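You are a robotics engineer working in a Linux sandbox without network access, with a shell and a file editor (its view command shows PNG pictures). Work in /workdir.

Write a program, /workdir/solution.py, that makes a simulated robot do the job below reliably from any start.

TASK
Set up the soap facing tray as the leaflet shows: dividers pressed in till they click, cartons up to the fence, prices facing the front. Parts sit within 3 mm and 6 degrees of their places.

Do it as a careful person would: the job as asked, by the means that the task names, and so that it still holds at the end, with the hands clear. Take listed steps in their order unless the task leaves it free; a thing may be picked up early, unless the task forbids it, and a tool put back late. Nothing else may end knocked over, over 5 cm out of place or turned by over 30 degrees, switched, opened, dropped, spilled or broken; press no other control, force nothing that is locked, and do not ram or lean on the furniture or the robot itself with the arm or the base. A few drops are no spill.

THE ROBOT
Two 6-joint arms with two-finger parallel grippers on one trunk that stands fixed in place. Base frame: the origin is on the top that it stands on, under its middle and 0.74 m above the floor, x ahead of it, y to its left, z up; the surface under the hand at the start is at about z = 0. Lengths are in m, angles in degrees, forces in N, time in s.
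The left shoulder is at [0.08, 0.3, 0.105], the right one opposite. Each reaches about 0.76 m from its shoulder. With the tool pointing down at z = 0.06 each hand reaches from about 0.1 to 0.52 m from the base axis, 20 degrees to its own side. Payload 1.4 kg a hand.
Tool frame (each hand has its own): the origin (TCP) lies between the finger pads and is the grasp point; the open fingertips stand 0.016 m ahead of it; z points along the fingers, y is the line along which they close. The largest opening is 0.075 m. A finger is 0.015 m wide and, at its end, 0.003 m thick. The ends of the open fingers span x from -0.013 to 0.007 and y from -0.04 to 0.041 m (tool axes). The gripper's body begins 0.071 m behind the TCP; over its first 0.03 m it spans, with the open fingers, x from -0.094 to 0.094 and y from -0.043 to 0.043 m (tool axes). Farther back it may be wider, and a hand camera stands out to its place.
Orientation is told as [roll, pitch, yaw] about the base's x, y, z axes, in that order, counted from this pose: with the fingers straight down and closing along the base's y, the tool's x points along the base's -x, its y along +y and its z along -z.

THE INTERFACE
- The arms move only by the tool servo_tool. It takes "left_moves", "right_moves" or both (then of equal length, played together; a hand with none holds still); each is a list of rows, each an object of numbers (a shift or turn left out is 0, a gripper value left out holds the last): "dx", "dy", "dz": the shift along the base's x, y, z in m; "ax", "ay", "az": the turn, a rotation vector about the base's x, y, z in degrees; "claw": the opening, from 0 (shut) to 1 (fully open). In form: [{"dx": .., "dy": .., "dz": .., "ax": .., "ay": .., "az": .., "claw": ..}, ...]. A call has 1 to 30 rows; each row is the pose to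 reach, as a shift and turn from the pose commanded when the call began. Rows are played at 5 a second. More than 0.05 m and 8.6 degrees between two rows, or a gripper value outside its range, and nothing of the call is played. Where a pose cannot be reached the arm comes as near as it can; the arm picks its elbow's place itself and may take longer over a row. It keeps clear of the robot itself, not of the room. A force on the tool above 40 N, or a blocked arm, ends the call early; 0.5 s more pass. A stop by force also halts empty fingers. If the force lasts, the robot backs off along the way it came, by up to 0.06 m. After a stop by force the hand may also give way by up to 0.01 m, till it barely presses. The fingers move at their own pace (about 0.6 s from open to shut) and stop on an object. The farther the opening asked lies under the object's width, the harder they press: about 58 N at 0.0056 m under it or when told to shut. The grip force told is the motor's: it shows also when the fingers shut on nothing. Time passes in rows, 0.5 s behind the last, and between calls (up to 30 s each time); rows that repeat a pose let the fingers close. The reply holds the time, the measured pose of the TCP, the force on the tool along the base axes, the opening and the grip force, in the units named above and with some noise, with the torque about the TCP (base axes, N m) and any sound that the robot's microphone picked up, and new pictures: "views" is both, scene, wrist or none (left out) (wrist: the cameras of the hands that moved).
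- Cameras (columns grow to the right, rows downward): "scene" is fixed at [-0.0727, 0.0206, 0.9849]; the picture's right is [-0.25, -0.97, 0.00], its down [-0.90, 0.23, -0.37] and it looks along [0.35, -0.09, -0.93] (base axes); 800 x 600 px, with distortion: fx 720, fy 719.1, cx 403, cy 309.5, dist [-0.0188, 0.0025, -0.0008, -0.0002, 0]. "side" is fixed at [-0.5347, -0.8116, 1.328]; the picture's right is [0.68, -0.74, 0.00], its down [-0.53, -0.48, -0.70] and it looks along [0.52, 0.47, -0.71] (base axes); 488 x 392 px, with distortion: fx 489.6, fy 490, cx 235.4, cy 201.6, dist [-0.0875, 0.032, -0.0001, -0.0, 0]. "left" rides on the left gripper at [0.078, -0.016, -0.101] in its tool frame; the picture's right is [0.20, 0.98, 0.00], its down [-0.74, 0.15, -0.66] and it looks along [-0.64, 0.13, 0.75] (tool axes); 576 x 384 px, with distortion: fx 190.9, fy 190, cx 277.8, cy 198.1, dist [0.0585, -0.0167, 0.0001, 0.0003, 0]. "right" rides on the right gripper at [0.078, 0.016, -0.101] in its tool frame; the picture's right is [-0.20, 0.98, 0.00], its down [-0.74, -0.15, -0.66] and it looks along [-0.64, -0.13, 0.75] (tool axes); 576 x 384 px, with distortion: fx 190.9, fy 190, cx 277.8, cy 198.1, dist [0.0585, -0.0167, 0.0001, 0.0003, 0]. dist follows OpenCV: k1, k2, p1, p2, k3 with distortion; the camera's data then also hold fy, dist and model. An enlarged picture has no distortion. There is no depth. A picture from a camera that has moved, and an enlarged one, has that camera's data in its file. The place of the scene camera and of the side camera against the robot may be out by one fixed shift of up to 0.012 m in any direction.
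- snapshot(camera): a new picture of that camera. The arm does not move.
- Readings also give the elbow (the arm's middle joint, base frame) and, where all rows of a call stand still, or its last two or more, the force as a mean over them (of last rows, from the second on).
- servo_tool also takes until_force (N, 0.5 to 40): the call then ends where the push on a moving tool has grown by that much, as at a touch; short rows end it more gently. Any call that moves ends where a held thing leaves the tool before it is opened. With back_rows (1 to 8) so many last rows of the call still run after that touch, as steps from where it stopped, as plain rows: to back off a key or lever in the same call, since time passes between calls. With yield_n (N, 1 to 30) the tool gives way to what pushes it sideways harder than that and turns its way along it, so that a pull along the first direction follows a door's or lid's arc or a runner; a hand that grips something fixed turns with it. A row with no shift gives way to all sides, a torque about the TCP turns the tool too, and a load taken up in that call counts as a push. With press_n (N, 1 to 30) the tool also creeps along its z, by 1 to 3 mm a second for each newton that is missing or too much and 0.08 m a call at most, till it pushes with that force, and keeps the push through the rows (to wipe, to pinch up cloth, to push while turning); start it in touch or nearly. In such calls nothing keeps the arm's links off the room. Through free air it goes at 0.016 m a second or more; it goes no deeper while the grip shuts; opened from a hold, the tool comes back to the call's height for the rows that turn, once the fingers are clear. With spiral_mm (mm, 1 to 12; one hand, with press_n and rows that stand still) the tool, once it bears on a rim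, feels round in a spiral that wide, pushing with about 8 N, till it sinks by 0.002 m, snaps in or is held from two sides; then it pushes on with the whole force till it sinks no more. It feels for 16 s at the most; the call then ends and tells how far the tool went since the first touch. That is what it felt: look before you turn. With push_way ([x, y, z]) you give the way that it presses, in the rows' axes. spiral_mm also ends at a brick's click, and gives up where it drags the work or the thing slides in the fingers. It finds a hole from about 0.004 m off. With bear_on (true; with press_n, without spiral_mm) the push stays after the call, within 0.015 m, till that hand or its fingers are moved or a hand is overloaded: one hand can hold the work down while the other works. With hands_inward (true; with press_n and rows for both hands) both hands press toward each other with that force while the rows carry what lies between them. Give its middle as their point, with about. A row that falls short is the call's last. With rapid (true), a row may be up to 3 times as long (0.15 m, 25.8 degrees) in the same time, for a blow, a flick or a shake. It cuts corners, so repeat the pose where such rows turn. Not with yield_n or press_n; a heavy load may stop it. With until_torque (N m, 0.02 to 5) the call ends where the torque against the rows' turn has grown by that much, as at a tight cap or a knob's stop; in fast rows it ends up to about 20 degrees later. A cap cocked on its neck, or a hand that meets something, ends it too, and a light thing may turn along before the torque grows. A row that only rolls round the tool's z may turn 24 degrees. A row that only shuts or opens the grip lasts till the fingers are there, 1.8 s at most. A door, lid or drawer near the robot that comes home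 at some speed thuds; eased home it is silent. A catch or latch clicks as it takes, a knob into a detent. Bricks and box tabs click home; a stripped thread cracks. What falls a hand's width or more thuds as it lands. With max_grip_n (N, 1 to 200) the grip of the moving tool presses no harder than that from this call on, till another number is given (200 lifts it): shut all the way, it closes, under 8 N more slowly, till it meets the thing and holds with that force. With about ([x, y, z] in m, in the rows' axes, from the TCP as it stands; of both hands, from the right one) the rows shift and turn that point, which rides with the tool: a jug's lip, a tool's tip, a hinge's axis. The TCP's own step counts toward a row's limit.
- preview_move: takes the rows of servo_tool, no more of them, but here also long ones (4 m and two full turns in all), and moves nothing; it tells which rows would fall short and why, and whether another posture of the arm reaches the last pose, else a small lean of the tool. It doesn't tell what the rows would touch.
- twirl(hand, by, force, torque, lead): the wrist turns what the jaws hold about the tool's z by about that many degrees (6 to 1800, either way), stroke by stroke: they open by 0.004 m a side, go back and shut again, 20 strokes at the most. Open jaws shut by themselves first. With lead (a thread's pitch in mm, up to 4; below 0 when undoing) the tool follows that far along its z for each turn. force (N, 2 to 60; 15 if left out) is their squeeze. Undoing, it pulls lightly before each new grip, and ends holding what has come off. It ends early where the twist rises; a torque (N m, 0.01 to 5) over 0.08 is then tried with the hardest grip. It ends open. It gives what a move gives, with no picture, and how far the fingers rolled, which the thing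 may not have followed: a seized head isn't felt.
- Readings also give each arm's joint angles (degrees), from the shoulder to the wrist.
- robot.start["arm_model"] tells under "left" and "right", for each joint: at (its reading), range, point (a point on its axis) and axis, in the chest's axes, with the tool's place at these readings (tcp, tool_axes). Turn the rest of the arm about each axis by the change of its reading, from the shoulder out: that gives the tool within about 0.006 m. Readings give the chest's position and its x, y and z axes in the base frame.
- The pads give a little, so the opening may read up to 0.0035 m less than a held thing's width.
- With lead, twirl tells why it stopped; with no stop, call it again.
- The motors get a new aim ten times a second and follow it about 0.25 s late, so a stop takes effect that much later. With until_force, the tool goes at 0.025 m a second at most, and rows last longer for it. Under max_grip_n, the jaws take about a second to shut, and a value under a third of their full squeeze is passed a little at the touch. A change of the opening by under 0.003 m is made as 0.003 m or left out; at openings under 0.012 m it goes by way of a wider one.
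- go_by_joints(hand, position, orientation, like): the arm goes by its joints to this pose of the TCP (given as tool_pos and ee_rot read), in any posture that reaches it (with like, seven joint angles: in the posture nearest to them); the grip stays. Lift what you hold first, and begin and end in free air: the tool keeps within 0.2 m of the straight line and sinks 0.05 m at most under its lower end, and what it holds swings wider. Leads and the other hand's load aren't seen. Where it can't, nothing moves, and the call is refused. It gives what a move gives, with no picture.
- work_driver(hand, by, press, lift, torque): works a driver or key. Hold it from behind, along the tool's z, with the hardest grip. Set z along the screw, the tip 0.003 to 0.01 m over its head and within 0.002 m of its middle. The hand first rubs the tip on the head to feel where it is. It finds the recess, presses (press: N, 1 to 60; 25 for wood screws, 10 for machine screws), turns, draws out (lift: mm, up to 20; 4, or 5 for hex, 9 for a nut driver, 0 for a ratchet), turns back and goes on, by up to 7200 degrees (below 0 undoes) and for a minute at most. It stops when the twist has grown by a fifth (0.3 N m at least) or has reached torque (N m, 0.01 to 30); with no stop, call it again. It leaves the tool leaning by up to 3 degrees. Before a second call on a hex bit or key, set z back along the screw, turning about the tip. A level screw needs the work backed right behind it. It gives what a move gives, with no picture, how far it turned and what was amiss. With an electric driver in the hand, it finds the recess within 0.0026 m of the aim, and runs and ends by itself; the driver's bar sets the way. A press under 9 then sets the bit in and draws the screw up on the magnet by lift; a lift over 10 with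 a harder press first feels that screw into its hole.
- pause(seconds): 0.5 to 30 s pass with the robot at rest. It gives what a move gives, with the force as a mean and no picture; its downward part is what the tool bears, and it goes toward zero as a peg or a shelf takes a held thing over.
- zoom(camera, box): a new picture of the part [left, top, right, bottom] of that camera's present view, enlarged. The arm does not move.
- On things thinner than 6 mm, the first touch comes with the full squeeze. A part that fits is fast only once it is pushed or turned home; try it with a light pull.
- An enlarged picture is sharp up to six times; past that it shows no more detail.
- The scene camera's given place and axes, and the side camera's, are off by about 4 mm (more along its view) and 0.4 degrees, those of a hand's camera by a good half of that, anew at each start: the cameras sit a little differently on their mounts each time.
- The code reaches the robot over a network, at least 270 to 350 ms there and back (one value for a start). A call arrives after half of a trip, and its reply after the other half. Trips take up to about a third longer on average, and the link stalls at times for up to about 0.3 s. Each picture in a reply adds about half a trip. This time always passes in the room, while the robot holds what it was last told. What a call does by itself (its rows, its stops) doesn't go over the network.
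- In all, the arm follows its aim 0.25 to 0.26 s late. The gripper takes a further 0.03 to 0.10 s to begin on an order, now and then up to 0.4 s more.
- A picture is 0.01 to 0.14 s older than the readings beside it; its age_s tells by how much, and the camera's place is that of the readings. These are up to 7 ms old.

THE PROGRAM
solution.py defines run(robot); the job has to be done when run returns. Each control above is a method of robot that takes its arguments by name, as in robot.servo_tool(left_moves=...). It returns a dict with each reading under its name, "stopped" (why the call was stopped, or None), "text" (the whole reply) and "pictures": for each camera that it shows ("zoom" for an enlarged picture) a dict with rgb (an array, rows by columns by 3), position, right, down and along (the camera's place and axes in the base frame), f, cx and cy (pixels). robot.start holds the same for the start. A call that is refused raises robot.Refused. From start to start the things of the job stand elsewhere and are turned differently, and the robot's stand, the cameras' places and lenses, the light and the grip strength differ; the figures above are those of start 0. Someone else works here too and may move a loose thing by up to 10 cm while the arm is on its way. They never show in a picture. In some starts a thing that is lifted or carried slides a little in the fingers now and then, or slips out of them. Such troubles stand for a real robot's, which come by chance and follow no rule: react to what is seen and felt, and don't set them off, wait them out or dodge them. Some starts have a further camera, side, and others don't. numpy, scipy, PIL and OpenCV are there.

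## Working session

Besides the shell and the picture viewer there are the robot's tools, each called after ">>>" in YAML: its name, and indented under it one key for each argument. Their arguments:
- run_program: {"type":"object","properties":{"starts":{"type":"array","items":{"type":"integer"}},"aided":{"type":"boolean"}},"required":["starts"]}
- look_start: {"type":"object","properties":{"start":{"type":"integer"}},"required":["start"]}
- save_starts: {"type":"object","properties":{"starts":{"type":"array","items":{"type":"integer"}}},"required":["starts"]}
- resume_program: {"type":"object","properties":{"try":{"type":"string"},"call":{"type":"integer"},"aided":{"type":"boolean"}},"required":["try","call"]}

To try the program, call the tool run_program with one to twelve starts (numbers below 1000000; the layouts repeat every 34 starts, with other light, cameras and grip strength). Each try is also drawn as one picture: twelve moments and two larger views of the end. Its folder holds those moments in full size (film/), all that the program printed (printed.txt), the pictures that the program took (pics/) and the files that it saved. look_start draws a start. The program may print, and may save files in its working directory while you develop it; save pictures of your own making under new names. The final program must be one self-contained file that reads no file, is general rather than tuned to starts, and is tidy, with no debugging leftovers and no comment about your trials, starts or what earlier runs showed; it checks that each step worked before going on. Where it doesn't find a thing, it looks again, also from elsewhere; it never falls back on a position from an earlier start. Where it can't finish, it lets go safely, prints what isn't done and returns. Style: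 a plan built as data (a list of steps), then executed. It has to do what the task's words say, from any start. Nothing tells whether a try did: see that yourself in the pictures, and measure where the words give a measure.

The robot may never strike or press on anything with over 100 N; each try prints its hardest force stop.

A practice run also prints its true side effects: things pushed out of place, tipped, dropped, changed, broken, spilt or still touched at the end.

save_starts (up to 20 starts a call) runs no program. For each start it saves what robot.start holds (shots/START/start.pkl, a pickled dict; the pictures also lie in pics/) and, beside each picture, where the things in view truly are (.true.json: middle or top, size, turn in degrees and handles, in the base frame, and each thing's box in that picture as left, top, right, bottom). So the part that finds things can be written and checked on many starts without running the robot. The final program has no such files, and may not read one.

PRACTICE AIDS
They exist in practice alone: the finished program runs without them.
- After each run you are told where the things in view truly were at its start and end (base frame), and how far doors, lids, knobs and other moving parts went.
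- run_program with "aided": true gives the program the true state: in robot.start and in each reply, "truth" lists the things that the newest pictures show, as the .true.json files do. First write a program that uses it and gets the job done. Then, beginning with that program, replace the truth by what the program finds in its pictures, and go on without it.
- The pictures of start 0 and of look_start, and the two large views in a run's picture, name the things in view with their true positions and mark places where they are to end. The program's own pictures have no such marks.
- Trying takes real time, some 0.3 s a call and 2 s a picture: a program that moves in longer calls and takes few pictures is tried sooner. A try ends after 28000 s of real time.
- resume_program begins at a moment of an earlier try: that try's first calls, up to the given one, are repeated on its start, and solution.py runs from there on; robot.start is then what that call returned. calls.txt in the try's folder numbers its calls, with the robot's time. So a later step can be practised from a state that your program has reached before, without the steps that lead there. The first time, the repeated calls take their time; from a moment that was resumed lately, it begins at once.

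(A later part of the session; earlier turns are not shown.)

```bash
cd /workdir && cat src/g_arm.py src/h_room.py
```

```text
# ---------------------------------------------------------------- the arms

class Trouble(Exception):
    """A step did not go as planned; the things have to be looked at again."""


class Offset:
    """A Kalman filter for how the tool truly lies against its reading.

    Its states: the joints' offsets, their sag, a shift and turn of the foot, a shift in the tool,
    and a further offset of each joint that holds only near the last posture."""

    SPREAD = np.r_[[1.3 * DEG] * 6, [0.6 * DEG] * 4, [6 * MM] * 3, [0.3 * DEG] * 3, [1.2 * MM] * 3, [0.22 * DEG] * 6]

    def __init__(self, chain, q):
        self.chain, self.last = chain, q
        self.state, self.cover = np.zeros(len(self.SPREAD)), np.diag(self.SPREAD ** 2)

    def weight(self, q):
        """How much of its greatest load each of the four middle joints bears."""
        T, points, axes = self.chain.forward(q)
        lever = cross(T[..., None, :3, 3] - 0.1 * T[..., None, :3, 2] - points[..., 1:5, :], -Z)
        return (lever * axes[..., 1:5, :]).sum(-1) / (0.4, 0.3, 0.1, 0.1)

    def nearness(self, q):
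        return np.exp(-((q - self.last) ** 2).sum(-1, keepdims=True))

    def bend(self, q):
        bend = self.state[:6] + self.nearness(q) * self.state[-6:]
        bend[..., 1:5] += self.weight(q) * self.state[6:10]
        return bend

    def ends(self):
        foot = shift(*self.chain.points[0])
        return moved(foot, self.state[10:16]) @ inv(foot), shift(*self.state[16:19])

    def pose(self, q):
        """The true poses of the tool at these readings."""
        foot, tip = self.ends()
        return foot @ self.chain.pose(q + self.bend(q)) @ tip

    def joints(self, T):
        """The readings that put the tool at these true poses."""
        foot, tip = self.ends()
        q = self.chain.solve(inv(foot) @ T @ inv(tip))
        return q - self.bend(q - self.bend(q))

    def basis(self, q):
        T, J = self.pose(q), self.chain.jacobian(q + self.bend(q))
        foot = np.r_[cross(np.eye(3), T[:3, 3] - self.chain.points[0]).T, np.eye(3)]
        return np.c_[J, J[:, 1:5] * self.weight(q), np.eye(6, 3), foot, np.r_[T[:3, :3], np.zeros((3, 3))], J]

    def expect(self, q):
        """Moves the filter to this posture; gives the covariance of the tool's pose there."""
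        fade = np.r_[np.ones(len(self.SPREAD) - 6), np.repeat(self.nearness(q), 6)]
        fresh = (1 - fade ** 2) * self.SPREAD ** 2
        fresh[-6:] += (0.08 * DEG) ** 2
        self.state, self.cover, self.last = self.state * fade, self.cover * np.outer(fade, fade) + np.diag(fresh), q
        return self.basis(q) @ self.cover @ self.basis(q).T

    def learn(self, T, cover):
        """Takes in the tool's pose as a picture showed it, with the covariance that was left."""
        H = self.basis(self.last)
        before = H @ self.cover @ H.T
        gain = self.cover @ H.T @ np.linalg.inv(before)
        for _ in range(2):
            self.state = self.state + gain @ gap(self.pose(self.last), T)
        self.cover = self.cover - gain @ (before - cover) @ gain.T


class Arm:
    """Moves one arm. Its joints stick, so each is commanded ahead of its goal by a lead that is learnt on the way."""

    STIFFNESS = np.array([80, 80, 80, 40, 20, 10.0])
    SCATTER = np.array([0.1, 0.15, 0.22, 0.12, 0.1, 0.1]) * DEG
    CHOICES = np.array([[k >> j & 1 for j in range(6)] for k in range(64)], bool)
    FULL = 0.075

    def __init__(self, call, start, side):
        self.call, self.side, self.sign = call, side, 1 if side == "left" else -1
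        self.chain = Chain(start, side)
        self.read(start)
        self.camera = Camera(call, side, start["pictures"][side], self.locate)
        self.mount = self.given_mount = inv(self.chain.pose(self.q)) @ self.camera.whole.given
        self.offset = Offset(self.chain, self.q)
        self.aim, self.in_step, self.parked = self.q, False, False
        self.ahead = np.array([0.3, 0.65, 1.0, 0.35, 0.35, 0.45]) * DEG
        self.behind = np.array([-0.3, -1.3, -0.6, -0.75, -0.35, -0.45]) * DEG
        self.load, self.width, self.clicked = None, 0.0, False
        self.grip = self.first_grip = np.eye(4)

    def read(self, reply):
        if f"{self.side}_tool_pos" in reply:
            turned = Rotation.from_euler("xyz", reply[f"{self.side}_ee_rot"], degrees=True).as_matrix()
            self.q = self.chain.solve(frame(turned @ TOOL_DOWN, reply[f"{self.side}_tool_pos"]))
            self.opening = reply[f"{self.side}_gripper_width"]
            self.force, self.torque = (np.array(reply[f"{self.side}_{name}"]) for name in ("contact_force", "torque"))

    def locate(self, view):
        """The hand camera's true pose. A picture brings a fresh reading of the arm with it."""
        if view:
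            self.q = self.chain.solve(view.given @ inv(self.given_mount))
        return self.pose @ self.mount

    @property
    def pose(self):
        return self.offset.pose(self.q)

    def joints(self, T):
        q = self.offset.joints(T)
        return q, self.chain.margin(q)

    def body(self, q=None, opening=None):
        """The hand and the arm's links as things."""
        q = self.q if q is None else q
        hand = hand_shape(self.sign, round((self.opening if opening is None else opening) / MM))
        return [Thing("hand", self.offset.pose(q), hand), Thing("arm", np.eye(4), arm_shape(self.chain, q))]

    def jump(self, q):
        """Goes to a posture by the robot's own way, after which the commanded pose is known exactly."""
        T = self.chain.pose(q)
        angles = Rotation.from_matrix(T[:3, :3] @ TOOL_DOWN).as_euler("xyz", degrees=True)
        like = np.zeros(7)
        like[self.chain.used] = q / DEG
        self.call("go_by_joints", hand=self.side, position=T[:3, 3].tolist(), orientation=angles.tolist(), like=like.tolist())
        self.aim, self.in_step, self.parked = q, True, False

    def play(self, aims, opening=None, **options):
        """Commands these postures, with further rows wherever one would be too long."""
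        path = [self.aim]
        for q in np.clip(aims, self.chain.lo + 0.003, self.chain.hi - 0.003):
            d = gap(self.chain.pose(path[-1]), self.chain.pose(q))
            path += list(np.linspace(path[-1], q, 2 + int(max(norm(d[:3]) / 0.045, norm(d[3:]) / (7.6 * DEG))))[1:])
        for first in range(1, len(path), 30):
            origin, rows = self.chain.pose(self.aim), []
            for T in self.chain.pose(np.array(path[first:first + 30])):
                d = gap(origin, T)
                rows.append(dict(zip(("dx", "dy", "dz", "ax", "ay", "az"), np.r_[d[:3], d[3:] / DEG].tolist())))
                if opening is not None:
                    rows[-1]["claw"] = float(np.clip(opening / self.FULL, 0, 1))
            reply = self.call("servo_tool", **{f"{self.side}_moves": rows}, **options)
            self.aim, self.parked = path[first:first + 30][-1], False
            self.clicked |= any(sound in reply["text"].partition("heard:")[2] for sound in ("snap", "click"))
            if reply["stopped"]:
                self.aim, self.in_step = self.q, False
                raise Trouble(f"the {self.side} arm was stopped: {reply['stopped']}")

    def spaced(self, path, step):
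        """Postures along a path, at most `step` apart at the tool and closer at both ends."""
        path = np.vstack([self.q, path])
        poses = self.chain.pose(path)
        steps = [gap(a, b) for a, b in zip(poses, poses[1:])]
        along = np.r_[0, np.cumsum([max(norm(d[:3]), 0.25 * norm(d[3:]), 1e-7) for d in steps])]
        count = int(along[-1] / step) + 1
        pace = np.minimum(np.minimum(np.arange(count + 2) + 1, count + 2 - np.arange(count + 2)), 2) if count > 1 else np.ones(1)
        marks = along[-1] * np.cumsum(pace) / pace.sum()
        return np.array([np.interp(marks, along, joint) for joint in path.T]).T

    def lead(self, way):
        """The lead of each joint for going up or down; one that is to stay is held in the middle of its play."""
        return np.where(way > 0, self.ahead, np.where(way < 0, self.behind, (self.ahead + self.behind) / 2))

    def follow(self, path, step=0.03, free=True, opening=None):
        """Runs along a path of postures. In free air it also learns the leads."""
        began, stands, way, aims = self.q, self.q, np.zeros(6), []
        for q in self.spaced(path, step):
            due = np.abs(q - stands) > 0.04 * DEG
            way, stands = np.where(due, np.sign(q - stands), way), np.where(due, q, stands)
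            aims.append(stands + self.lead(way))
        self.play(aims + aims[-1:], opening)
        if free and np.abs(stands - self.q).max() > 2.5 * DEG:
            self.in_step = False
        elif free:
            self.learn_leads(way, stands - self.q, norm(self.q - began))

    def learn_leads(self, way, short, distance):
        """A joint that ended short of its goal needs more lead that way; after a long move, the other lead shifts too."""
        surprise, shared = 0.6 * np.clip(short, -DEG, DEG) * np.abs(way), 0.6 * min(1.0, distance / 0.3)
        self.ahead = self.ahead + surprise * np.where(way > 0, 1, shared)
        self.behind = np.minimum(self.behind + surprise * np.where(way > 0, shared, 1), self.ahead - 0.1 * DEG)

    def line(self, T, step=0.008, free=True, opening=None):
        """Takes the tool straight to a true pose."""
        here = self.pose
        d = gap(here, T)
        count = int(max(norm(d[:3]) / 0.01, norm(d[3:]) / (3 * DEG))) + 1
        path, margin = self.joints(np.array([moved(here, d * (k + 1) / count) for k in range(count)]))
        if margin.min() < -1.5 * DEG:
            raise Trouble(f"the {self.side} arm cannot keep a straight line there")
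        self.follow(path, step, free, opening)

    def misses(self, T, keys, weights, drop=False):
        """How far points on the tool are from their places at pose T, and how each joint moves them.

        With `drop`, it is what will be left of that once the shoulder alone has done its best."""
        here, J = self.pose, self.chain.jacobian(self.q)
        miss = ((apply(T, keys) - apply(here, keys)) * weights).ravel()
        A = ((J[:3].T + cross(J[3:].T, (keys @ here[:3, :3].T)[:, None])).swapaxes(1, 2) * weights[..., None]).reshape(-1, 6)
        rest = np.eye(len(miss)) - drop * np.outer(unit(A[:, 1]), unit(A[:, 1]))
        return rest @ miss, rest @ A

    def trim(self, T, keys, weights, enough, most=6, drop=False, free=True):
        """Short steps, each by as few joints as will do, until the points are near enough. Gives the miss that is left.

        Before a drop, only the joints that move finely are used."""
        for count in range(most + 1):
            miss, A = self.misses(T, keys, weights, drop)
            plans = []
            for used in self.CHOICES[~self.CHOICES[:, 1:3].any(1)] if drop else self.CHOICES:
                B = A * used
                step = np.linalg.solve(B.T @ B + 3e-5 * np.eye(6), B.T @ miss)
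                plans.append((norm(miss - B @ step) ** 2 + norm(B * self.SCATTER * (0.5 if drop else 1)) ** 2, len(plans), step))
            _, choice, step = min(plans)
            trace('   trim', drop, round(np.abs(miss).max() * 1000, 2), np.round(step / DEG, 2), np.round(self.q / DEG, 2))  #DBG
            if not choice or np.abs(miss).max() < enough or count == most:
                return np.abs(miss).max()
            self.follow([self.q + step], 0.004, free)

    def dropped(self, q, height):
        """The posture with the tool lower by the shoulder alone, which is the way that strays least from what is foreseen."""
        return q - np.eye(6)[1] * height / self.chain.jacobian(q)[2, 1]

    def drop(self, height):
        self.follow([self.dropped(self.q, height)], 0.003, free=height < 0)

    def over(self, T, height):
        """The pose from which a drop by that height ends at pose T."""
        return self.offset.pose(self.dropped(self.joints(T)[0], -height))

    def push(self, force, torque=(0, 0, 0), rest=None):
        """Pushes straight down, with a torque about the tool's point, by commanding the joints on from where they rest."""
        goal = (self.aim if rest is None else rest) + self.chain.jacobian(self.q).T @ np.r_[-Z * force, torque] / self.STIFFNESS
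        self.play([*np.linspace(self.aim, goal, 4)[1:], goal])

    def relax(self):
        """Takes the push off every joint."""
        for _ in range(3):
            goal = self.q + self.lead(np.zeros(6))
            far = np.abs(goal - self.aim).max() > 1.5 * DEG
            self.play(np.linspace(self.aim, goal, 2 + 2 * far)[1:])
            if not far:
                break

    def set_fingers(self, opening, **options):
        self.play([self.aim] * 2, opening, **options)

# ---------------------------------------------------------------- room to move

def skin(solids, spacing):
    """Points all over the solids' faces, their corners among them."""
    points = []
    for s in solids:
        for triangle in s.corners[ConvexHull(s.corners).simplices]:
            n = int(2 * np.linalg.norm(triangle - np.roll(triangle, 1, 0), axis=1).max() / spacing) + 1
            points.append(np.array([(i, j, n - i - j) for i in range(n + 1) for j in range(n + 1 - i)]) @ triangle / n)
    points = np.vstack(points)
    return np.vstack([s.corners for s in solids] + [points[np.unique(np.floor(points / spacing), axis=0, return_index=True)[1]]])


@lru_cache(maxsize=None)
def hand_skin(sign, opening_mm):
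    """Points on the hand, and the room that each needs: the farther from the fingertips, the more."""
    solids = hand_shape(sign, opening_mm).solids
    points = np.vstack([skin(solids[k:6:3], s * MM) for k, s in enumerate((4.5, 8, 12))] + [skin(solids[6:], 22 * MM)])
    return points, 0.05 * np.hypot(points[:, 0], points[:, 2] - 0.016) - 0.3 * MM


@lru_cache(maxsize=None)
def part_skin(name):
    return skin(SHAPES[name].solids, 9 * MM)


def clearances(points, things, limit):
    """How far each point is from the nearest thing (somewhat less off its corners), up to the limit."""
    flat = points.reshape(-1, 3)
    x, y, z = np.ascontiguousarray(flat.T)
    nearest, lo, hi = np.full(len(flat), limit), np.array([x.min(), y.min(), z.min()]), np.array([x.max(), y.max(), z.max()])
    for thing in things:
        corners = thing.corners
        a, b = corners.min(0) - limit, corners.max(0) + limit
        if (a > hi).any() or (b < lo).any():
            continue
        near = np.flatnonzero((z < b[2]) & (x > a[0]) & (x < b[0]) & (y > a[1]) & (y < b[1]))
        local = np.ascontiguousarray(apply(inv(thing.pose), flat[near]).T)
        for s in thing.shape.solids if len(near) else ():
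            a, b = s.corners.min(0) - limit, s.corners.max(0) + limit
            some = np.flatnonzero((local[0] > a[0]) & (local[0] < b[0]) & (local[1] > a[1]) & (local[1] < b[1]) & (local[2] < b[2]))
            away = (s.planes[:, :3] @ local[:, some] + s.planes[:, 3:]).max(0)
            nearest[near[some]] = np.minimum(nearest[near[some]], away)
    return nearest.reshape(points.shape[:-1])


def placed(poses, points):
    """The points at each of the poses."""
    return points @ poses[..., :3, :3].swapaxes(-1, -2) + poses[..., None, :3, 3]


def slack(poses, points, need, things, limit=0.02, table=True):
    """For each pose: the least room that the points have beyond their need."""
    if not poses.size:
        return np.zeros(poses.shape[:-2])
    points = placed(poses, points)
    room = clearances(points, things, limit + need.max())
    return np.minimum(((np.minimum(room, points[..., 2] + 6 * MM - np.minimum(5 * need, 6 * MM).clip(0)) if table else room) - need).min(-1), limit)


FIXTURES = [Thing("fixtures", np.eye(4), Shape([s])) for s in (
    link_solid(0.01 * Z, Z, 0.055), box(770, 900, -900, 900, 0, 600, "unknown"),
    *(link_solid(np.array([0.06, y, 0]), np.array([0.06, y, 0.11]), 0.052) for y in (-0.3, 0.3)))]


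class Mover:
    """Finds ways through free air for one hand, with its load, among things."""

    HIGH = 0.105
    WIDE = 0.015

    def __init__(self, arm, things, opening, load=None, grip=None):
        self.arm, self.things = arm, things + FIXTURES
        self.points, self.need = hand_skin(arm.sign, round(opening / MM))
        if load:
            held = apply(grip, part_skin(load.name))
            self.points, self.need = np.vstack([self.points, held]), np.r_[self.need, np.full(len(held), 2 * MM)]
        self.tall = [t for t in things if t.name in ("leaflet", "hand", "arm")] + FIXTURES[:2]

    def room(self, q):
        """The least room that the hand, its load and the forearm have at each posture."""
        _, joints, _ = self.arm.chain.forward(q)
        forearm = joints[:, 2, None] + np.linspace(0.3, 1, 5)[:, None] * (joints[:, 3] - joints[:, 2])[:, None]
        hand = slack(self.arm.offset.pose(q), self.points, self.need, self.things, self.WIDE)
        return np.minimum(hand, clearances(forearm, self.tall, 0.08).min(1) - 0.055)

    def is_clear(self, *postures, spare=1.5 * MM):
        """Whether the way by these postures is free. Near its ends it may be as narrow as they are."""
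        path = [postures[0]]
        for q in postures[1:]:
            path += list(np.linspace(path[-1], q, 3 + int(np.abs(q - path[-1]).max() / (3 * DEG)))[1:])
        path = np.array(path)
        along = np.r_[0, np.cumsum(np.linalg.norm(np.diff(self.arm.chain.pose(path)[:, :3, 3], axis=0), axis=1))]
        ends = self.room(path[[0, -1]]) - spare
        wanted = np.minimum((ends + 0.1 * (np.c_[along, along[-1] - along] - 0.02).clip(0)).min(1), 0.8 * self.WIDE - spare)
        return all((self.room(path[k::4]) >= wanted[k::4]).all() for k in (2, 0, 1, 3) if k < len(path))

    def raised(self, q, extra=0.0):
        """A posture over this one that is high enough to travel from, and has a free way to it; or None."""
        T = self.arm.offset.pose(q)
        out = unit((T[:3, 3] - self.arm.chain.points[0]) * (1, 1, 0))
        options = sorted((lean / 12 + abs(back) / 0.025, lean, back) for lean in range(0, 61, 6) for back in (0, 0.025, 0.05, 0.1, -0.04))
        poses = np.array([moved(T, np.r_[-back * out, cross(out, Z) * lean * DEG]) for _, lean, back in options])
        poses[:, 2, 3] += np.maximum(self.HIGH + extra - placed(poses, self.points)[..., 2].min(1), 0)
        postures, margin = self.arm.joints(poses)
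        fair = postures[margin > 2 * DEG][:12]
        return next((p for p, room in zip(fair, self.room(fair)) if room > 0.008 and self.is_clear(q, p)), None) if len(fair) else None

    def way(self, start, end):
        """Postures that lead from one high posture to another."""
        if self.is_clear(start, end):
            return [end]
        rng = np.random.default_rng(0)
        spread = np.array([0.15, 0.3, 0.25, 0.3, 0.25, 0.4]) * np.linspace(0.3, 1.6, 90)[:, None]
        for shares in ((0.5,), (0.15, 0.85)):
            vias = start + np.multiply.outer(shares, end - start)[None] + (rng.normal(size=(90, 6)) * spread - spread * (0, 0.7, 0, 0, 0, 0))[:, None]
            vias = np.clip(vias, self.arm.chain.least + 0.05, self.arm.chain.most - 0.05)
            for via in vias[self.room(vias.reshape(-1, 6)).reshape(90, -1).min(1) >= 0.9 * self.WIDE]:
                if self.is_clear(start, *via, end):
                    return [*via, end]
        raise Trouble(f"the {self.arm.side} arm finds no free way")
```

```bash
cd /workdir && cat src/i_plan.py src/j_job0.py src/k_rig.py
```

```text
# ---------------------------------------------------------------- choosing grasps

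# Ways to hold a part, in its own axes: the fingers close along, they come in along (both ways if `either`),
# how deep they reach (mm), the places across (mm), and a price.
HOLDS = {
    "divider": [(X, -Z, False, 25, (0, -24, 24), 0), (X, Y, True, 24, (0,), 0.5), (Z, X, True, 3.7, (0, -22, 22), 0.5)],
    "fence": [(Y, Z, True, 14, (0, -12, 12, -60, 60), 0), (Z, Y, True, 3.7, (0, -50, 50), 0.5)],
    "sled": [(X, -Z, False, 22, (0,), 0), (Y, -Z, False, 22, (0,), 0.2), (Y, X, True, 22, (6,), 0.5), (X, Y, True, 4.5, (0, 10), 1)],
    "carton": [(X, Z, True, 24, (0,), 0), (Y, Z, True, 24, (0,), 0.1), (X, Y, True, 22, (0, -18, 18), 0.2), (Y, X, True, 24, (0, -18, 18), 0.2)],
    "ticket": [(X, Y, True, 8.8, (0, -6, 6), 0), (Y, -Z, False, 14, (0,), 0), (X, -Z, False, 14, (0,), 0.4), (Z, Y, True, 8.8, (0, -12, 12), 0.4)]}
HANDLES = {"sled": np.array([[-21, 52, -19.3], [21, 57, 27]]) * MM, "carton": np.array([[-25, -15, -36], [25, 15, 36]]) * MM,
           "ticket": np.array([[-24, -5.2, -15.25], [24, 5.2, 15.25]]) * MM}
FINGER_OUTLINE = np.array([[5.5, 0, 16], [-6, 0, 16], [-26, 0, -8]]) * MM

# The turns that leave a part looking the same, and the ways in which it can be set down on the way.
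HALF_TURNS = [turn(axis, np.pi) for axis in (Z, X, Y)]
ALIKE = {"divider": HALF_TURNS[:1], "fence": HALF_TURNS, "carton": HALF_TURNS[:1], "sled": [], "ticket": []}
STABLE = {"divider": [], "fence": [], "carton": [UPRIGHT], "sled": [UPRIGHT], "ticket": [ON_BACK]}


@lru_cache(maxsize=None)
def grasps(name):
    """All grasps of a part: the tool's poses in its frame, the widths held, the depths and the prices."""
    kind, found = name.split()[-1], []
    lo, hi = HANDLES.get(kind, (SHAPES[name].lo, SHAPES[name].hi))
    for close, inward, either, depth, places, price in HOLDS[kind]:
        for way in (inward, -inward)[:1 + either]:
            across, face = np.abs(cross(close, way)), (lo + hi) / 2 - way * (hi - lo) / 2
            for place in places:
                for lean in np.arange(-50, 51, 10) * DEG:
                    for y in (close, -close):
                        z = rot(close * lean) @ way
                        R = np.array([cross(y, z), y, z]).T
                        sunk = depth * MM - (FINGER_OUTLINE @ R.T @ way).max()
                        at = face + across * place * MM + way * sunk + across * (z @ across) / (z @ way) * (sunk - depth * MM / 2)
                        found.append((frame(R, at), (hi - lo) @ close, depth * MM, price + 0.008 * abs(place)))
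    return tuple(np.array(column) for column in zip(*found))


class Leg:
    """One hand's share in moving a part: its grasp, and how it takes the part and parts with it."""

    def __init__(self, arm, part, number):
        self.arm, self.part = arm, part
        self.tool, self.width, self.depth, _ = (column[number] for column in grasps(part.name))
        self.gap = self.rise_in = self.rise_out = self.to = None


def opened(width, gap):
    return float(np.clip(width + 2 * gap, 0.012, Arm.FULL))


class Planner:
    """Finds how to get a part to its goal: in one hand, from hand to hand, or by way of a free spot on the table."""

    GAPS, RELEASE = (0.009, 0.0055), 0.0035

    def __init__(self, arms, things, clutter, part, goal, tried):
        self.arms, self.part, self.clutter, self.tried = arms, part, clutter, tried
        self.things = [t for t in things if t is not part]
        self.tools, self.widths, self.depths, self.prices = grasps(part.name)
        self.goals = [goal] + [goal @ T for T in ALIKE[part.kind]]
        self.rise_in, self.rise_out = self.rise(part.pose), self.rise(goal)
        self.takes = {arm: self.take_prices(arm) for arm in arms}
        self.puts = {arm: np.array([self.stand(arm, g, self.rise_out, self.RELEASE) for g in self.goals]) for arm in arms}

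    def rise(self, pose):
        """How far the part has to go straight up from a pose to be clear of its neighbours."""
        heights = np.arange(0.03, 0.121, 0.006)
        tight = clearances(placed(lifted(pose, heights), part_skin(self.part.name)), self.things, 0.015).min(1) < 0.0135
        return heights[min(np.flatnonzero(tight).max(initial=-1) + 1, len(heights) - 1)]

    def stand(self, arm, pose, rise, gap, among=None):
        """The price of each grasp for coming straight down on the part at a pose; infinite where it cannot be done."""
        prices, tools = np.full(len(self.tools), np.inf), pose @ self.tools
        some = np.flatnonzero((tools[:, 2, 2] < -np.cos(56 * DEG)) & (np.abs(tools[:, 2, 1]) < 0.42) & (True if among is None else among))
        if not len(some):
            return prices
        path = lifted(tools[some], np.linspace(0, rise, 4))
        margin = arm.joints(path[:, ::3])[1].min(1)
        obstacles = self.things + FIXTURES + [Thing(self.part.name, pose)]
        for width in set(self.widths[some]):
            alike = (self.widths[some] == width) & (margin > 2.5 * DEG)
            points, need = hand_skin(arm.sign, round(opened(width, gap) / MM))
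            room = slack(path[alike], points, need, obstacles, 0.006).min(1, initial=1)
            lean = np.arccos(np.clip(-tools[some[alike], 2, 2], -1, 1))
            price = (0.3 * (lean / (30 * DEG)) ** 2 + 1.5 * np.exp(-margin[alike] / (5 * DEG)) + 1.5 * np.exp(-room / (1.5 * MM))
                     + self.clutter.price(placed(path[alike, 0], points[::5])))
            prices[some[alike]] = np.where(room > -0.3 * MM, price, np.inf)
        return prices

    def take_prices(self, arm):
        """The prices for taking the part where it is, with each gap; grasps that have failed cost more."""
        prices = np.array([self.stand(arm, self.part.pose, self.rise_in, gap) + 0.5 * k for k, gap in enumerate(self.GAPS)])
        for leg in self.tried:
            if leg.arm is arm and leg.part.name == self.part.name:
                prices += 1.2 * np.exp(-np.abs(self.tools - leg.tool)[:, :3, :3].sum((1, 2)) ** 2)
        return prices + self.prices

    def first_leg(self, arm, number):
        leg = Leg(arm, self.part, number)
        leg.gap, leg.rise_in = self.GAPS[self.takes[arm][:, number].argmin()], self.rise_in
        return leg

    def has_way_out(self, leg, pose, rise):
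        """Whether the hand can get up from over the part at this pose, with the part and without."""
        q = leg.arm.joints(moved(pose @ leg.tool, Z * rise))[0]
        movers = (Mover(leg.arm, self.things, leg.width, self.part, inv(leg.tool)),
                  Mover(leg.arm, self.things + [Thing(self.part.name, pose)], opened(leg.width, self.RELEASE)))
        return all(mover.raised(q) is not None for mover in movers)

    def ends_at_goal(self, leg, number):
        leg.to, leg.rise_out = self.goals[self.puts[leg.arm][:, number].argmin()], self.rise_out
        return self.has_way_out(leg, leg.to, leg.rise_out)

    def direct(self):
        options = sorted((price, k, number) for k, arm in enumerate(self.arms)
                         for number, price in enumerate(self.takes[arm].min(0) + self.puts[arm].min(0)) if price < np.inf)
        for price, k, number in options[:8]:
            leg = self.first_leg(self.arms[k], number)
            if self.has_way_out(leg, self.part.pose, self.rise_in) and self.ends_at_goal(leg, number):
                return price, [leg]
        return np.inf, None

    def free_poses(self):
        """Ways to set the part down on the table with room round it: for each turn, the best few places well apart."""
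        spots = np.mgrid[0.13:0.52:0.015, -0.45:0.46:0.015, 0:1].reshape(3, -1).T
        room = np.minimum(clearances(spots + 0.004 * Z, self.things + FIXTURES, 0.05), self.clutter.distance(spots))
        spots, poses = spots[room > 0.026], []
        for rest in resting(self.part.name, *STABLE[self.part.kind]) if len(spots) else ():
            for yaw in np.arange(0, 360, 30) * DEG:
                pose = turn(Z, yaw) @ rest
                points = spots[:, None] + apply(pose, part_skin(self.part.name)[::3]) * (1, 1, 0) + 0.004 * Z
                room = np.minimum(clearances(points, self.things + FIXTURES, 0.03), self.clutter.distance(points)).min(1)
                worth = np.where(room > 0.014, room - 0.06 * np.linalg.norm(spots - (0.28, self.goals[0][1, 3] / 2, 0), axis=1), -np.inf)
                for _ in range(5):
                    if worth.max() > -np.inf:
                        poses.append(moved(pose, spots[worth.argmax()]))
                        worth[np.linalg.norm(spots - spots[worth.argmax()], axis=1) < 0.09] = -np.inf
        return poses

    def by_table(self):
        options = []
        takes, puts = ([prices[arm].min(0) for arm in self.arms] for prices in (self.takes, self.puts))
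        for pose in self.free_poses():
            firsts = [p + self.stand(arm, pose, 0.036, self.RELEASE, p < p.min() + 0.8) for arm, p in zip(self.arms, takes)]
            if np.min(firsts) < np.inf:
                second = min((p + self.prices + self.stand(arm, pose, 0.036, self.GAPS[0], p < p.min() + 0.8)).min() for arm, p in zip(self.arms, puts))
                k, number = np.unravel_index(np.argmin(firsts), np.shape(firsts))
                options.append((firsts[k][number] + second + 1.5, len(options), k, number, pose))
        for price, _, k, number, pose in sorted(options)[:6]:
            leg = self.first_leg(self.arms[k], number)
            leg.to, leg.rise_out = pose, self.rise(pose)
            if price < np.inf and self.has_way_out(leg, self.part.pose, self.rise_in) and self.has_way_out(leg, pose, leg.rise_out):
                return price, [leg]
        return np.inf, None

    def pair_room(self, giver, a, taker, b):
        """The least room between the two hands, while one comes in and the other backs off."""
        steps = np.array([shift(0, 0, -d) for d in (0, 0.012, 0.025, 0.045)])
        giving, taking = (round(opened(self.widths[k], 0.006) / MM) for k in (a, b))
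        rooms = [slack(self.tools[k] @ steps, *hand_skin(arm.sign, opening), [Thing("hand", self.tools[j], hand_shape(other.sign, span))], 0.012, False)
                 for arm, k, opening, other, j, span in ((taker, b, taking, giver, a, round(self.widths[a] / MM)),
                                                         (giver, a, giving, taker, b, round(self.widths[b] / MM)))]
        return np.min(rooms)

    def meeting(self, giving, taking):
        """The part's pose in the air at which both hands hold it most easily, and its price."""
        rng, best, spread = np.random.default_rng(0), None, None
        for spread in (None, 0.25, 0.1):
            if spread is None:
                poses = np.tile(np.eye(4), (5000, 1, 1))
                poses[:, :3, :3] = Rotation.from_quat(rng.normal(size=(5000, 4))).as_matrix()
                poses[:, :3, 3] = rng.uniform((0.2, -0.15, 0.11), (0.4, 0.15, 0.22), (5000, 3))
            else:
                poses = np.array([moved(pose, rng.normal(size=6) * spread * (0.1, 0.1, 0.1, 1, 1, 1)) for pose in best for _ in range(100)] + list(best))
            prices = 5 * np.abs(poses[:, 2, 3] - 0.13)
            for leg in (giving, taking):
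                q, margin = leg.arm.joints(np.stack([poses @ leg.tool, poses @ leg.tool @ shift(0, 0, -0.05)]))
                margin = margin.min(0)
                prices += np.exp(-(margin - 6 * DEG).clip(-0.5) / (8 * DEG)) + 0.2 * (q[0, :, 4] - np.pi / 2) ** 2 + 0.15 * q[0, :, 3] ** 2
            order = np.argsort(prices)[:25]
            poses, prices = poses[order], prices[order]
            for leg in (giving, taking):
                tools = poses @ leg.tool
                mover = Mover(leg.arm, self.things, leg.width, self.part, inv(leg.tool))
                low = placed(tools, mover.points)[..., 2].min(1)
                prices += 60 * (mover.HIGH - low).clip(0) + 200 * (mover.WIDE - mover.room(leg.arm.joints(tools)[0]))
            best = poses[np.argsort(prices)[:5]]
        giver = giving.arm.body(giving.arm.joints(best[0] @ giving.tool)[0], giving.width)
        q, margin = taking.arm.joints(best[0] @ taking.tool @ shift(0, 0, -0.05))
        apart = Mover(taking.arm, giver, taking.width).room(q[None])[0]
        return best[0], prices.min() if apart > 0.008 and margin > 3 * DEG else np.inf

    def hand_to_hand(self):
        options = []
        for giver, taker in (self.arms, self.arms[::-1]):
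            takes, puts = self.takes[giver].min(0), self.puts[taker].min(0) + self.prices
            pairs = sorted((takes[a] + puts[b], a, b) for a in np.argsort(takes)[:60] for b in np.argsort(puts)[:60]
                           if takes[a] + puts[b] < np.inf and self.tools[a, :3, 2] @ self.tools[b, :3, 2] < np.cos(65 * DEG))
            for price, a, b in pairs[:120]:
                room = self.pair_room(giver, a, taker, b)
                if room > 0:
                    options.append((price + 2 * np.exp(-room / (3 * MM)) + 1.5, len(options), giver, a, taker, b))
        best, failures = (np.inf, None), {}
        for price, _, giver, a, taker, b in sorted(options):
            kin = (giver, *np.sign(np.rint(self.tools[[a, b], :3, 1])).ravel())
            if price + 0.5 > best[0] or failures.get(kin, 0) >= 3:
                continue
            failures[kin] = failures.get(kin, 0) + 1
            giving, taking = self.first_leg(giver, a), Leg(taker, self.part, b)
            giving.to, extra = self.meeting(giving, taking)
            if price + extra < best[0] and extra < 4 and self.has_way_out(giving, self.part.pose, self.rise_in) and self.ends_at_goal(taking, b):
                best = price + extra, [giving, taking]
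        return best

    def route(self):
        """The legs to go next."""
        best = self.direct()
        for other, enough in ((self.by_table, 3.5), (self.hand_to_hand, 4.5)):
            if best[0] > enough:
                best = min(best, other(), key=lambda option: option[0])
        if best[1] is None:
            raise Trouble(f"no hand can take the {self.part.name} to its place")
        self.price = best[0]
        return best[1]

# ---------------------------------------------------------------- the plan

# The leaflet's steps in their order: a part, and the place of its middle on the tray (mm).
PLAN = ([("divider", (x, 3.4, 33)) for x in SOCKETS]
        + [("sled", (x, -21, 37)) for x in LANES.values()]
        + [("fence", (0, FENCE_Y, 27.5))]
        + [(f"{paint} ticket", (x, FENCE_Y, 40)) for paint, x in LANES.items()]
        + [(f"{paint} carton", (x, y, 50)) for y in (-27.8, 3.2) for paint, x in LANES.items()])

# ---------------------------------------------------------------- seeing and getting about

class Rig:
    """The two arms and the cameras, with what they know of the table."""

    GRIP_DOUBT = np.array([0.6 * MM, 0.4 * MM, 0.5 * MM, 0.4 * DEG, 0.4 * DEG, 0.4 * DEG])
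    SLIP_DOUBT = np.array([4 * MM, 0.3 * MM, 4 * MM, 0.3 * DEG, 6 * DEG, 0.3 * DEG])

    def __init__(self, robot):
        self.robot, self.world, self.clutter = robot, World(), Clutter()
        self.arms = [Arm(self.call, robot.start, side) for side in ("left", "right")]
        self.scene = Camera(self.call, "scene", robot.start["pictures"]["scene"], lambda view: self.eye.pose)
        self.eye = Thing("eye", self.scene.whole.given, FIXTURES[0].shape)

    def call(self, name, **arguments):
        reply = getattr(self.robot, name)(**arguments)
        logcall(name, arguments, reply)  #DBG
        for arm in self.arms:
            arm.read(reply)
        return reply

    @property
    def tray(self):
        return self.world.named("tray")[0]

    def other(self, arm):
        return self.arms[arm is self.arms[0]]

    def bodies(self):
        """The robot's own parts as things. Loads are brought to where their hands are."""
        for arm in self.arms:
            if arm.load:
                arm.load.pose = arm.pose @ arm.grip
        return [thing for arm in self.arms for thing in arm.body()]

    # -- moving

    def mover(self, arm, opening=None):
        self.bodies()
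        things = [t for t in self.world.things if t is not arm.load] + self.other(arm).body()
        return Mover(arm, things, max(arm.opening, opening or 0), arm.load, arm.grip)

    def swing(self, arm, q, opening=None):
        if np.abs(q - arm.q).max() > 1.5 * DEG or opening is not None:
            arm.follow(np.linspace(arm.q, q, 12), opening=opening)

    def rise(self, arm):
        """Takes the hand up to where it can travel."""
        q = self.mover(arm).raised(arm.q)
        if q is None:
            raise Trouble(f"the {arm.side} hand finds no way up")
        self.swing(arm, q)
        if not arm.in_step:
            arm.jump(q)

    def travel(self, arm, q, opening=None):
        """Goes up and across to a high posture."""
        self.rise(arm)
        for posture in self.mover(arm, opening).way(arm.q, q):
            self.swing(arm, posture, opening)

    def come_over(self, arm, T, opening=None):
        """Travels to high above a pose."""
        q, margin = arm.joints(T)
        q = self.mover(arm, opening).raised(q) if margin > 0 else None
        if q is None:
            raise Trouble(f"the {arm.side} hand cannot come over its goal")
        self.travel(arm, q, opening)

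    def come_down(self, arm, T):
        q, margin = arm.joints(T)
        if margin < -DEG or not self.mover(arm).is_clear(arm.q, q, spare=4 * MM):
            raise Trouble(f"the {arm.side} hand has no free way down")
        self.swing(arm, q)

    def rest_posture(self, arm):
        foot = arm.chain.points[0] * (1, 1, 0)
        return arm.chain.solve(shift(*foot) @ turn(Z, 105 * DEG * arm.sign) @ frame(rot(-30 * DEG * Y) @ TOOL_DOWN, (0.25, 0, 0.25)))

    def park(self, arm):
        if not arm.parked:
            self.travel(arm, self.rest_posture(arm))
            arm.parked = True

    # -- the hand cameras

    def look(self, arm, target=None, doubt=None, zoom=2.2):
        """Learns from a hand picture where the hand and its load are; and the target, if its place has a doubt.

        Tells whether the picture shows the load and the target."""
        cover, grip = arm.offset.expect(arm.q), arm.grip
        self.bodies()
        held, targets = [arm.load] * bool(arm.load), [target] * bool(target)
        spots = corners_of(held + targets)
        near = np.linalg.norm(spots - arm.pose[:3, 3], axis=1)
        spots = spots[near < near.min() + 0.11]
        view = arm.camera.close_up(np.vstack([spots + d for d in (-0.008, 0.008)]), zoom, anew=True)
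        arm.grip = arm.first_grip
        hand = self.bodies()[2 * self.arms.index(arm)]
        things = self.world.things + [hand] + self.other(arm).body()
        marks = [t for t in self.world.things if t not in (*held, target, self.other(arm).load) and t.name != "leaflet"
                 and view.inside(view.project(t.corners)[0]).mean() > (0.1 if t.name == "tray" else 0.3)]
        marks = sorted(marks, key=lambda t: (t.name != "tray", norm(t.place - hand.place)))[:4]
        freedoms = [flat_freedom([t], 1.2 * MM, 0.5 * TURN_DOUBT.get(t.kind, 0.05), 0.3 * MM) for t in marks if t.name != "tray"]
        freedoms += [Freedom(targets, shift(*target.place), doubt)] if doubt is not None else []
        freedoms += [Freedom(held, hand.pose, self.GRIP_DOUBT)] if held else []
        freedoms += [Freedom([view, hand] + held, shift(*hand.place), cover)]
        fit = Fit([view], things, marks + targets + held, freedoms, tries=10)
        shares = [fit.share(t) for t in targets] + [self.check_grip(arm, view, things, hand, fit.share(t)) for t in held]
        loglook(self, arm, view, things, fit, min(shares) > 0.4)  #DBG
        if min(shares) <= 0.4:
            fit.undo()
            arm.grip = grip
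            return False
        for t in marks:
            t.pose = fit.before.get(t, t.pose)
        arm.offset.learn(hand.pose, fit.doubt(freedoms[-1]))
        if held:
            arm.grip = inv(hand.pose) @ arm.load.pose
        return True

    def check_grip(self, arm, view, things, hand, share):
        """Takes a new grip for true if the load has clearly slid in the fingers. Gives the share of its edges that show."""
        fit = Fit([view], things, [arm.load], [Freedom([arm.load], hand.pose, self.SLIP_DOUBT)], tries=12)
        trace('   slip?', round(share, 2), round(fit.share(arm.load), 2), np.round(fit.freedoms[0].change * (1e3, 1e3, 1e3, 57, 57, 57), 1))  #DBG
        if fit.share(arm.load) < max(share + 0.15, 0.45):
            fit.undo()
            return share
        trace('SLID')  #DBG
        arm.first_grip = inv(hand.pose) @ arm.load.pose
        return fit.share(arm.load)

    def must_see(self, arm, target=None, doubt=None):
        """Looks, and once more with a wider view and wider doubts if it has to."""
        if not (self.look(arm, target, doubt) or self.look(arm, target, None if doubt is None else 10 * doubt, zoom=1.4)):
            raise Trouble(f"the {arm.side} camera does not show the {(arm.load or target).name} where it should be")

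    def fit_mount(self, arm, views):
        """Finds how the camera sits on the hand, from the outline of the open fingers."""
        fingers = Thing("fingers", shift(0, 0, 1), Shape([s for side in SIDES for s in finger_solids(side, arm.opening, 0)]))
        for view in views:
            view.pose = fingers.pose @ arm.given_mount
        fit = Fit(views, [fingers], [fingers], [Freedom(views, views[0].pose, [2 * MM] * 3 + [0.25 * DEG] * 3)], tries=10)
        trace('mount', arm.side, round(fit.share(fingers), 2), np.round(gap(arm.given_mount, inv(fingers.pose) @ views[0].pose) * 1000, 1))  #DBG
        if fit.share(fingers) > 0.3:
            arm.mount = inv(fingers.pose) @ views[0].pose

    # -- the scene camera

    def level(self):
        """Finds the scene camera's height and tilt from the sizes that known things have in its pictures."""
        views = [view for _, _, view in self.scene.kept]
        things = [t for t in self.world.things if t.name != "leaflet"]
        freedoms = [flat_freedom([t], 0.004, 0.01) for t in things]
        tilt = Freedom(views + [self.eye], shift(*self.tray.place), (0, 0, 0.012, 0.5 * DEG, 0.5 * DEG, 0))
        for _ in range(2):
            Fit(views, self.world.things + self.bodies(), things, freedoms + [tilt], pitch=8, reach=5)
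            trace('level', np.round(tilt.change * 1000, 1))  #DBG
            freedoms = [flat_freedom([t], 0.004, 0.01) for t in things]
            tilt = Freedom(views + [self.eye], shift(*self.tray.place), (0, 0, 0.006, 0.3 * DEG, 0.3 * DEG, 0))

    def begin(self):
        """Clears the view, finds the things, and lets each hand camera find its bearings on the tray."""
        tips = {}
        for arm in self.arms:
            arm.jump(arm.chain.solve(moved(arm.pose, (-0.04, 0, 0.09, 0, -25 * DEG, 0))))
            tips[arm] = [arm.camera.close_up(apply(arm.pose, FINGERTIPS), anew=True)]
            self.swing(arm, self.rest_posture(arm))
            arm.parked = True
        self.clutter = Clutter(self.world.search(self.scene, self.scene.shot(), self.bodies()))
        self.level()
        for arm in self.arms:
            self.fit_mount(arm, tips[arm])
            for ahead, aside, height, lean, roll in ((-0.06, 0.03, 0.2, 25, 0), (-0.05, 0.07, 0.16, 20, 40), (-0.03, 0, 0.15, 25, -35)):
                place = self.tray.place + (ahead, aside * arm.sign, height)
                out = (place - arm.chain.points[0]) * (1, 1, 0)
                place -= unit(out) * max(0, norm(out) - 0.4)
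                T = shift(*place) @ turn(Z, heading(out)) @ turn(Y, -lean * DEG) @ turn(Z, roll * DEG) @ frame(TOOL_DOWN)
                self.travel(arm, arm.joints(T)[0])
                self.look(arm, self.tray, zoom=1.3)
            self.park(arm)


FINGERTIPS = np.array([[x, y, z] for x, z in ((6, 18), (-50, -32), (8, -32)) for y in (-52, 52)]) * MM
```

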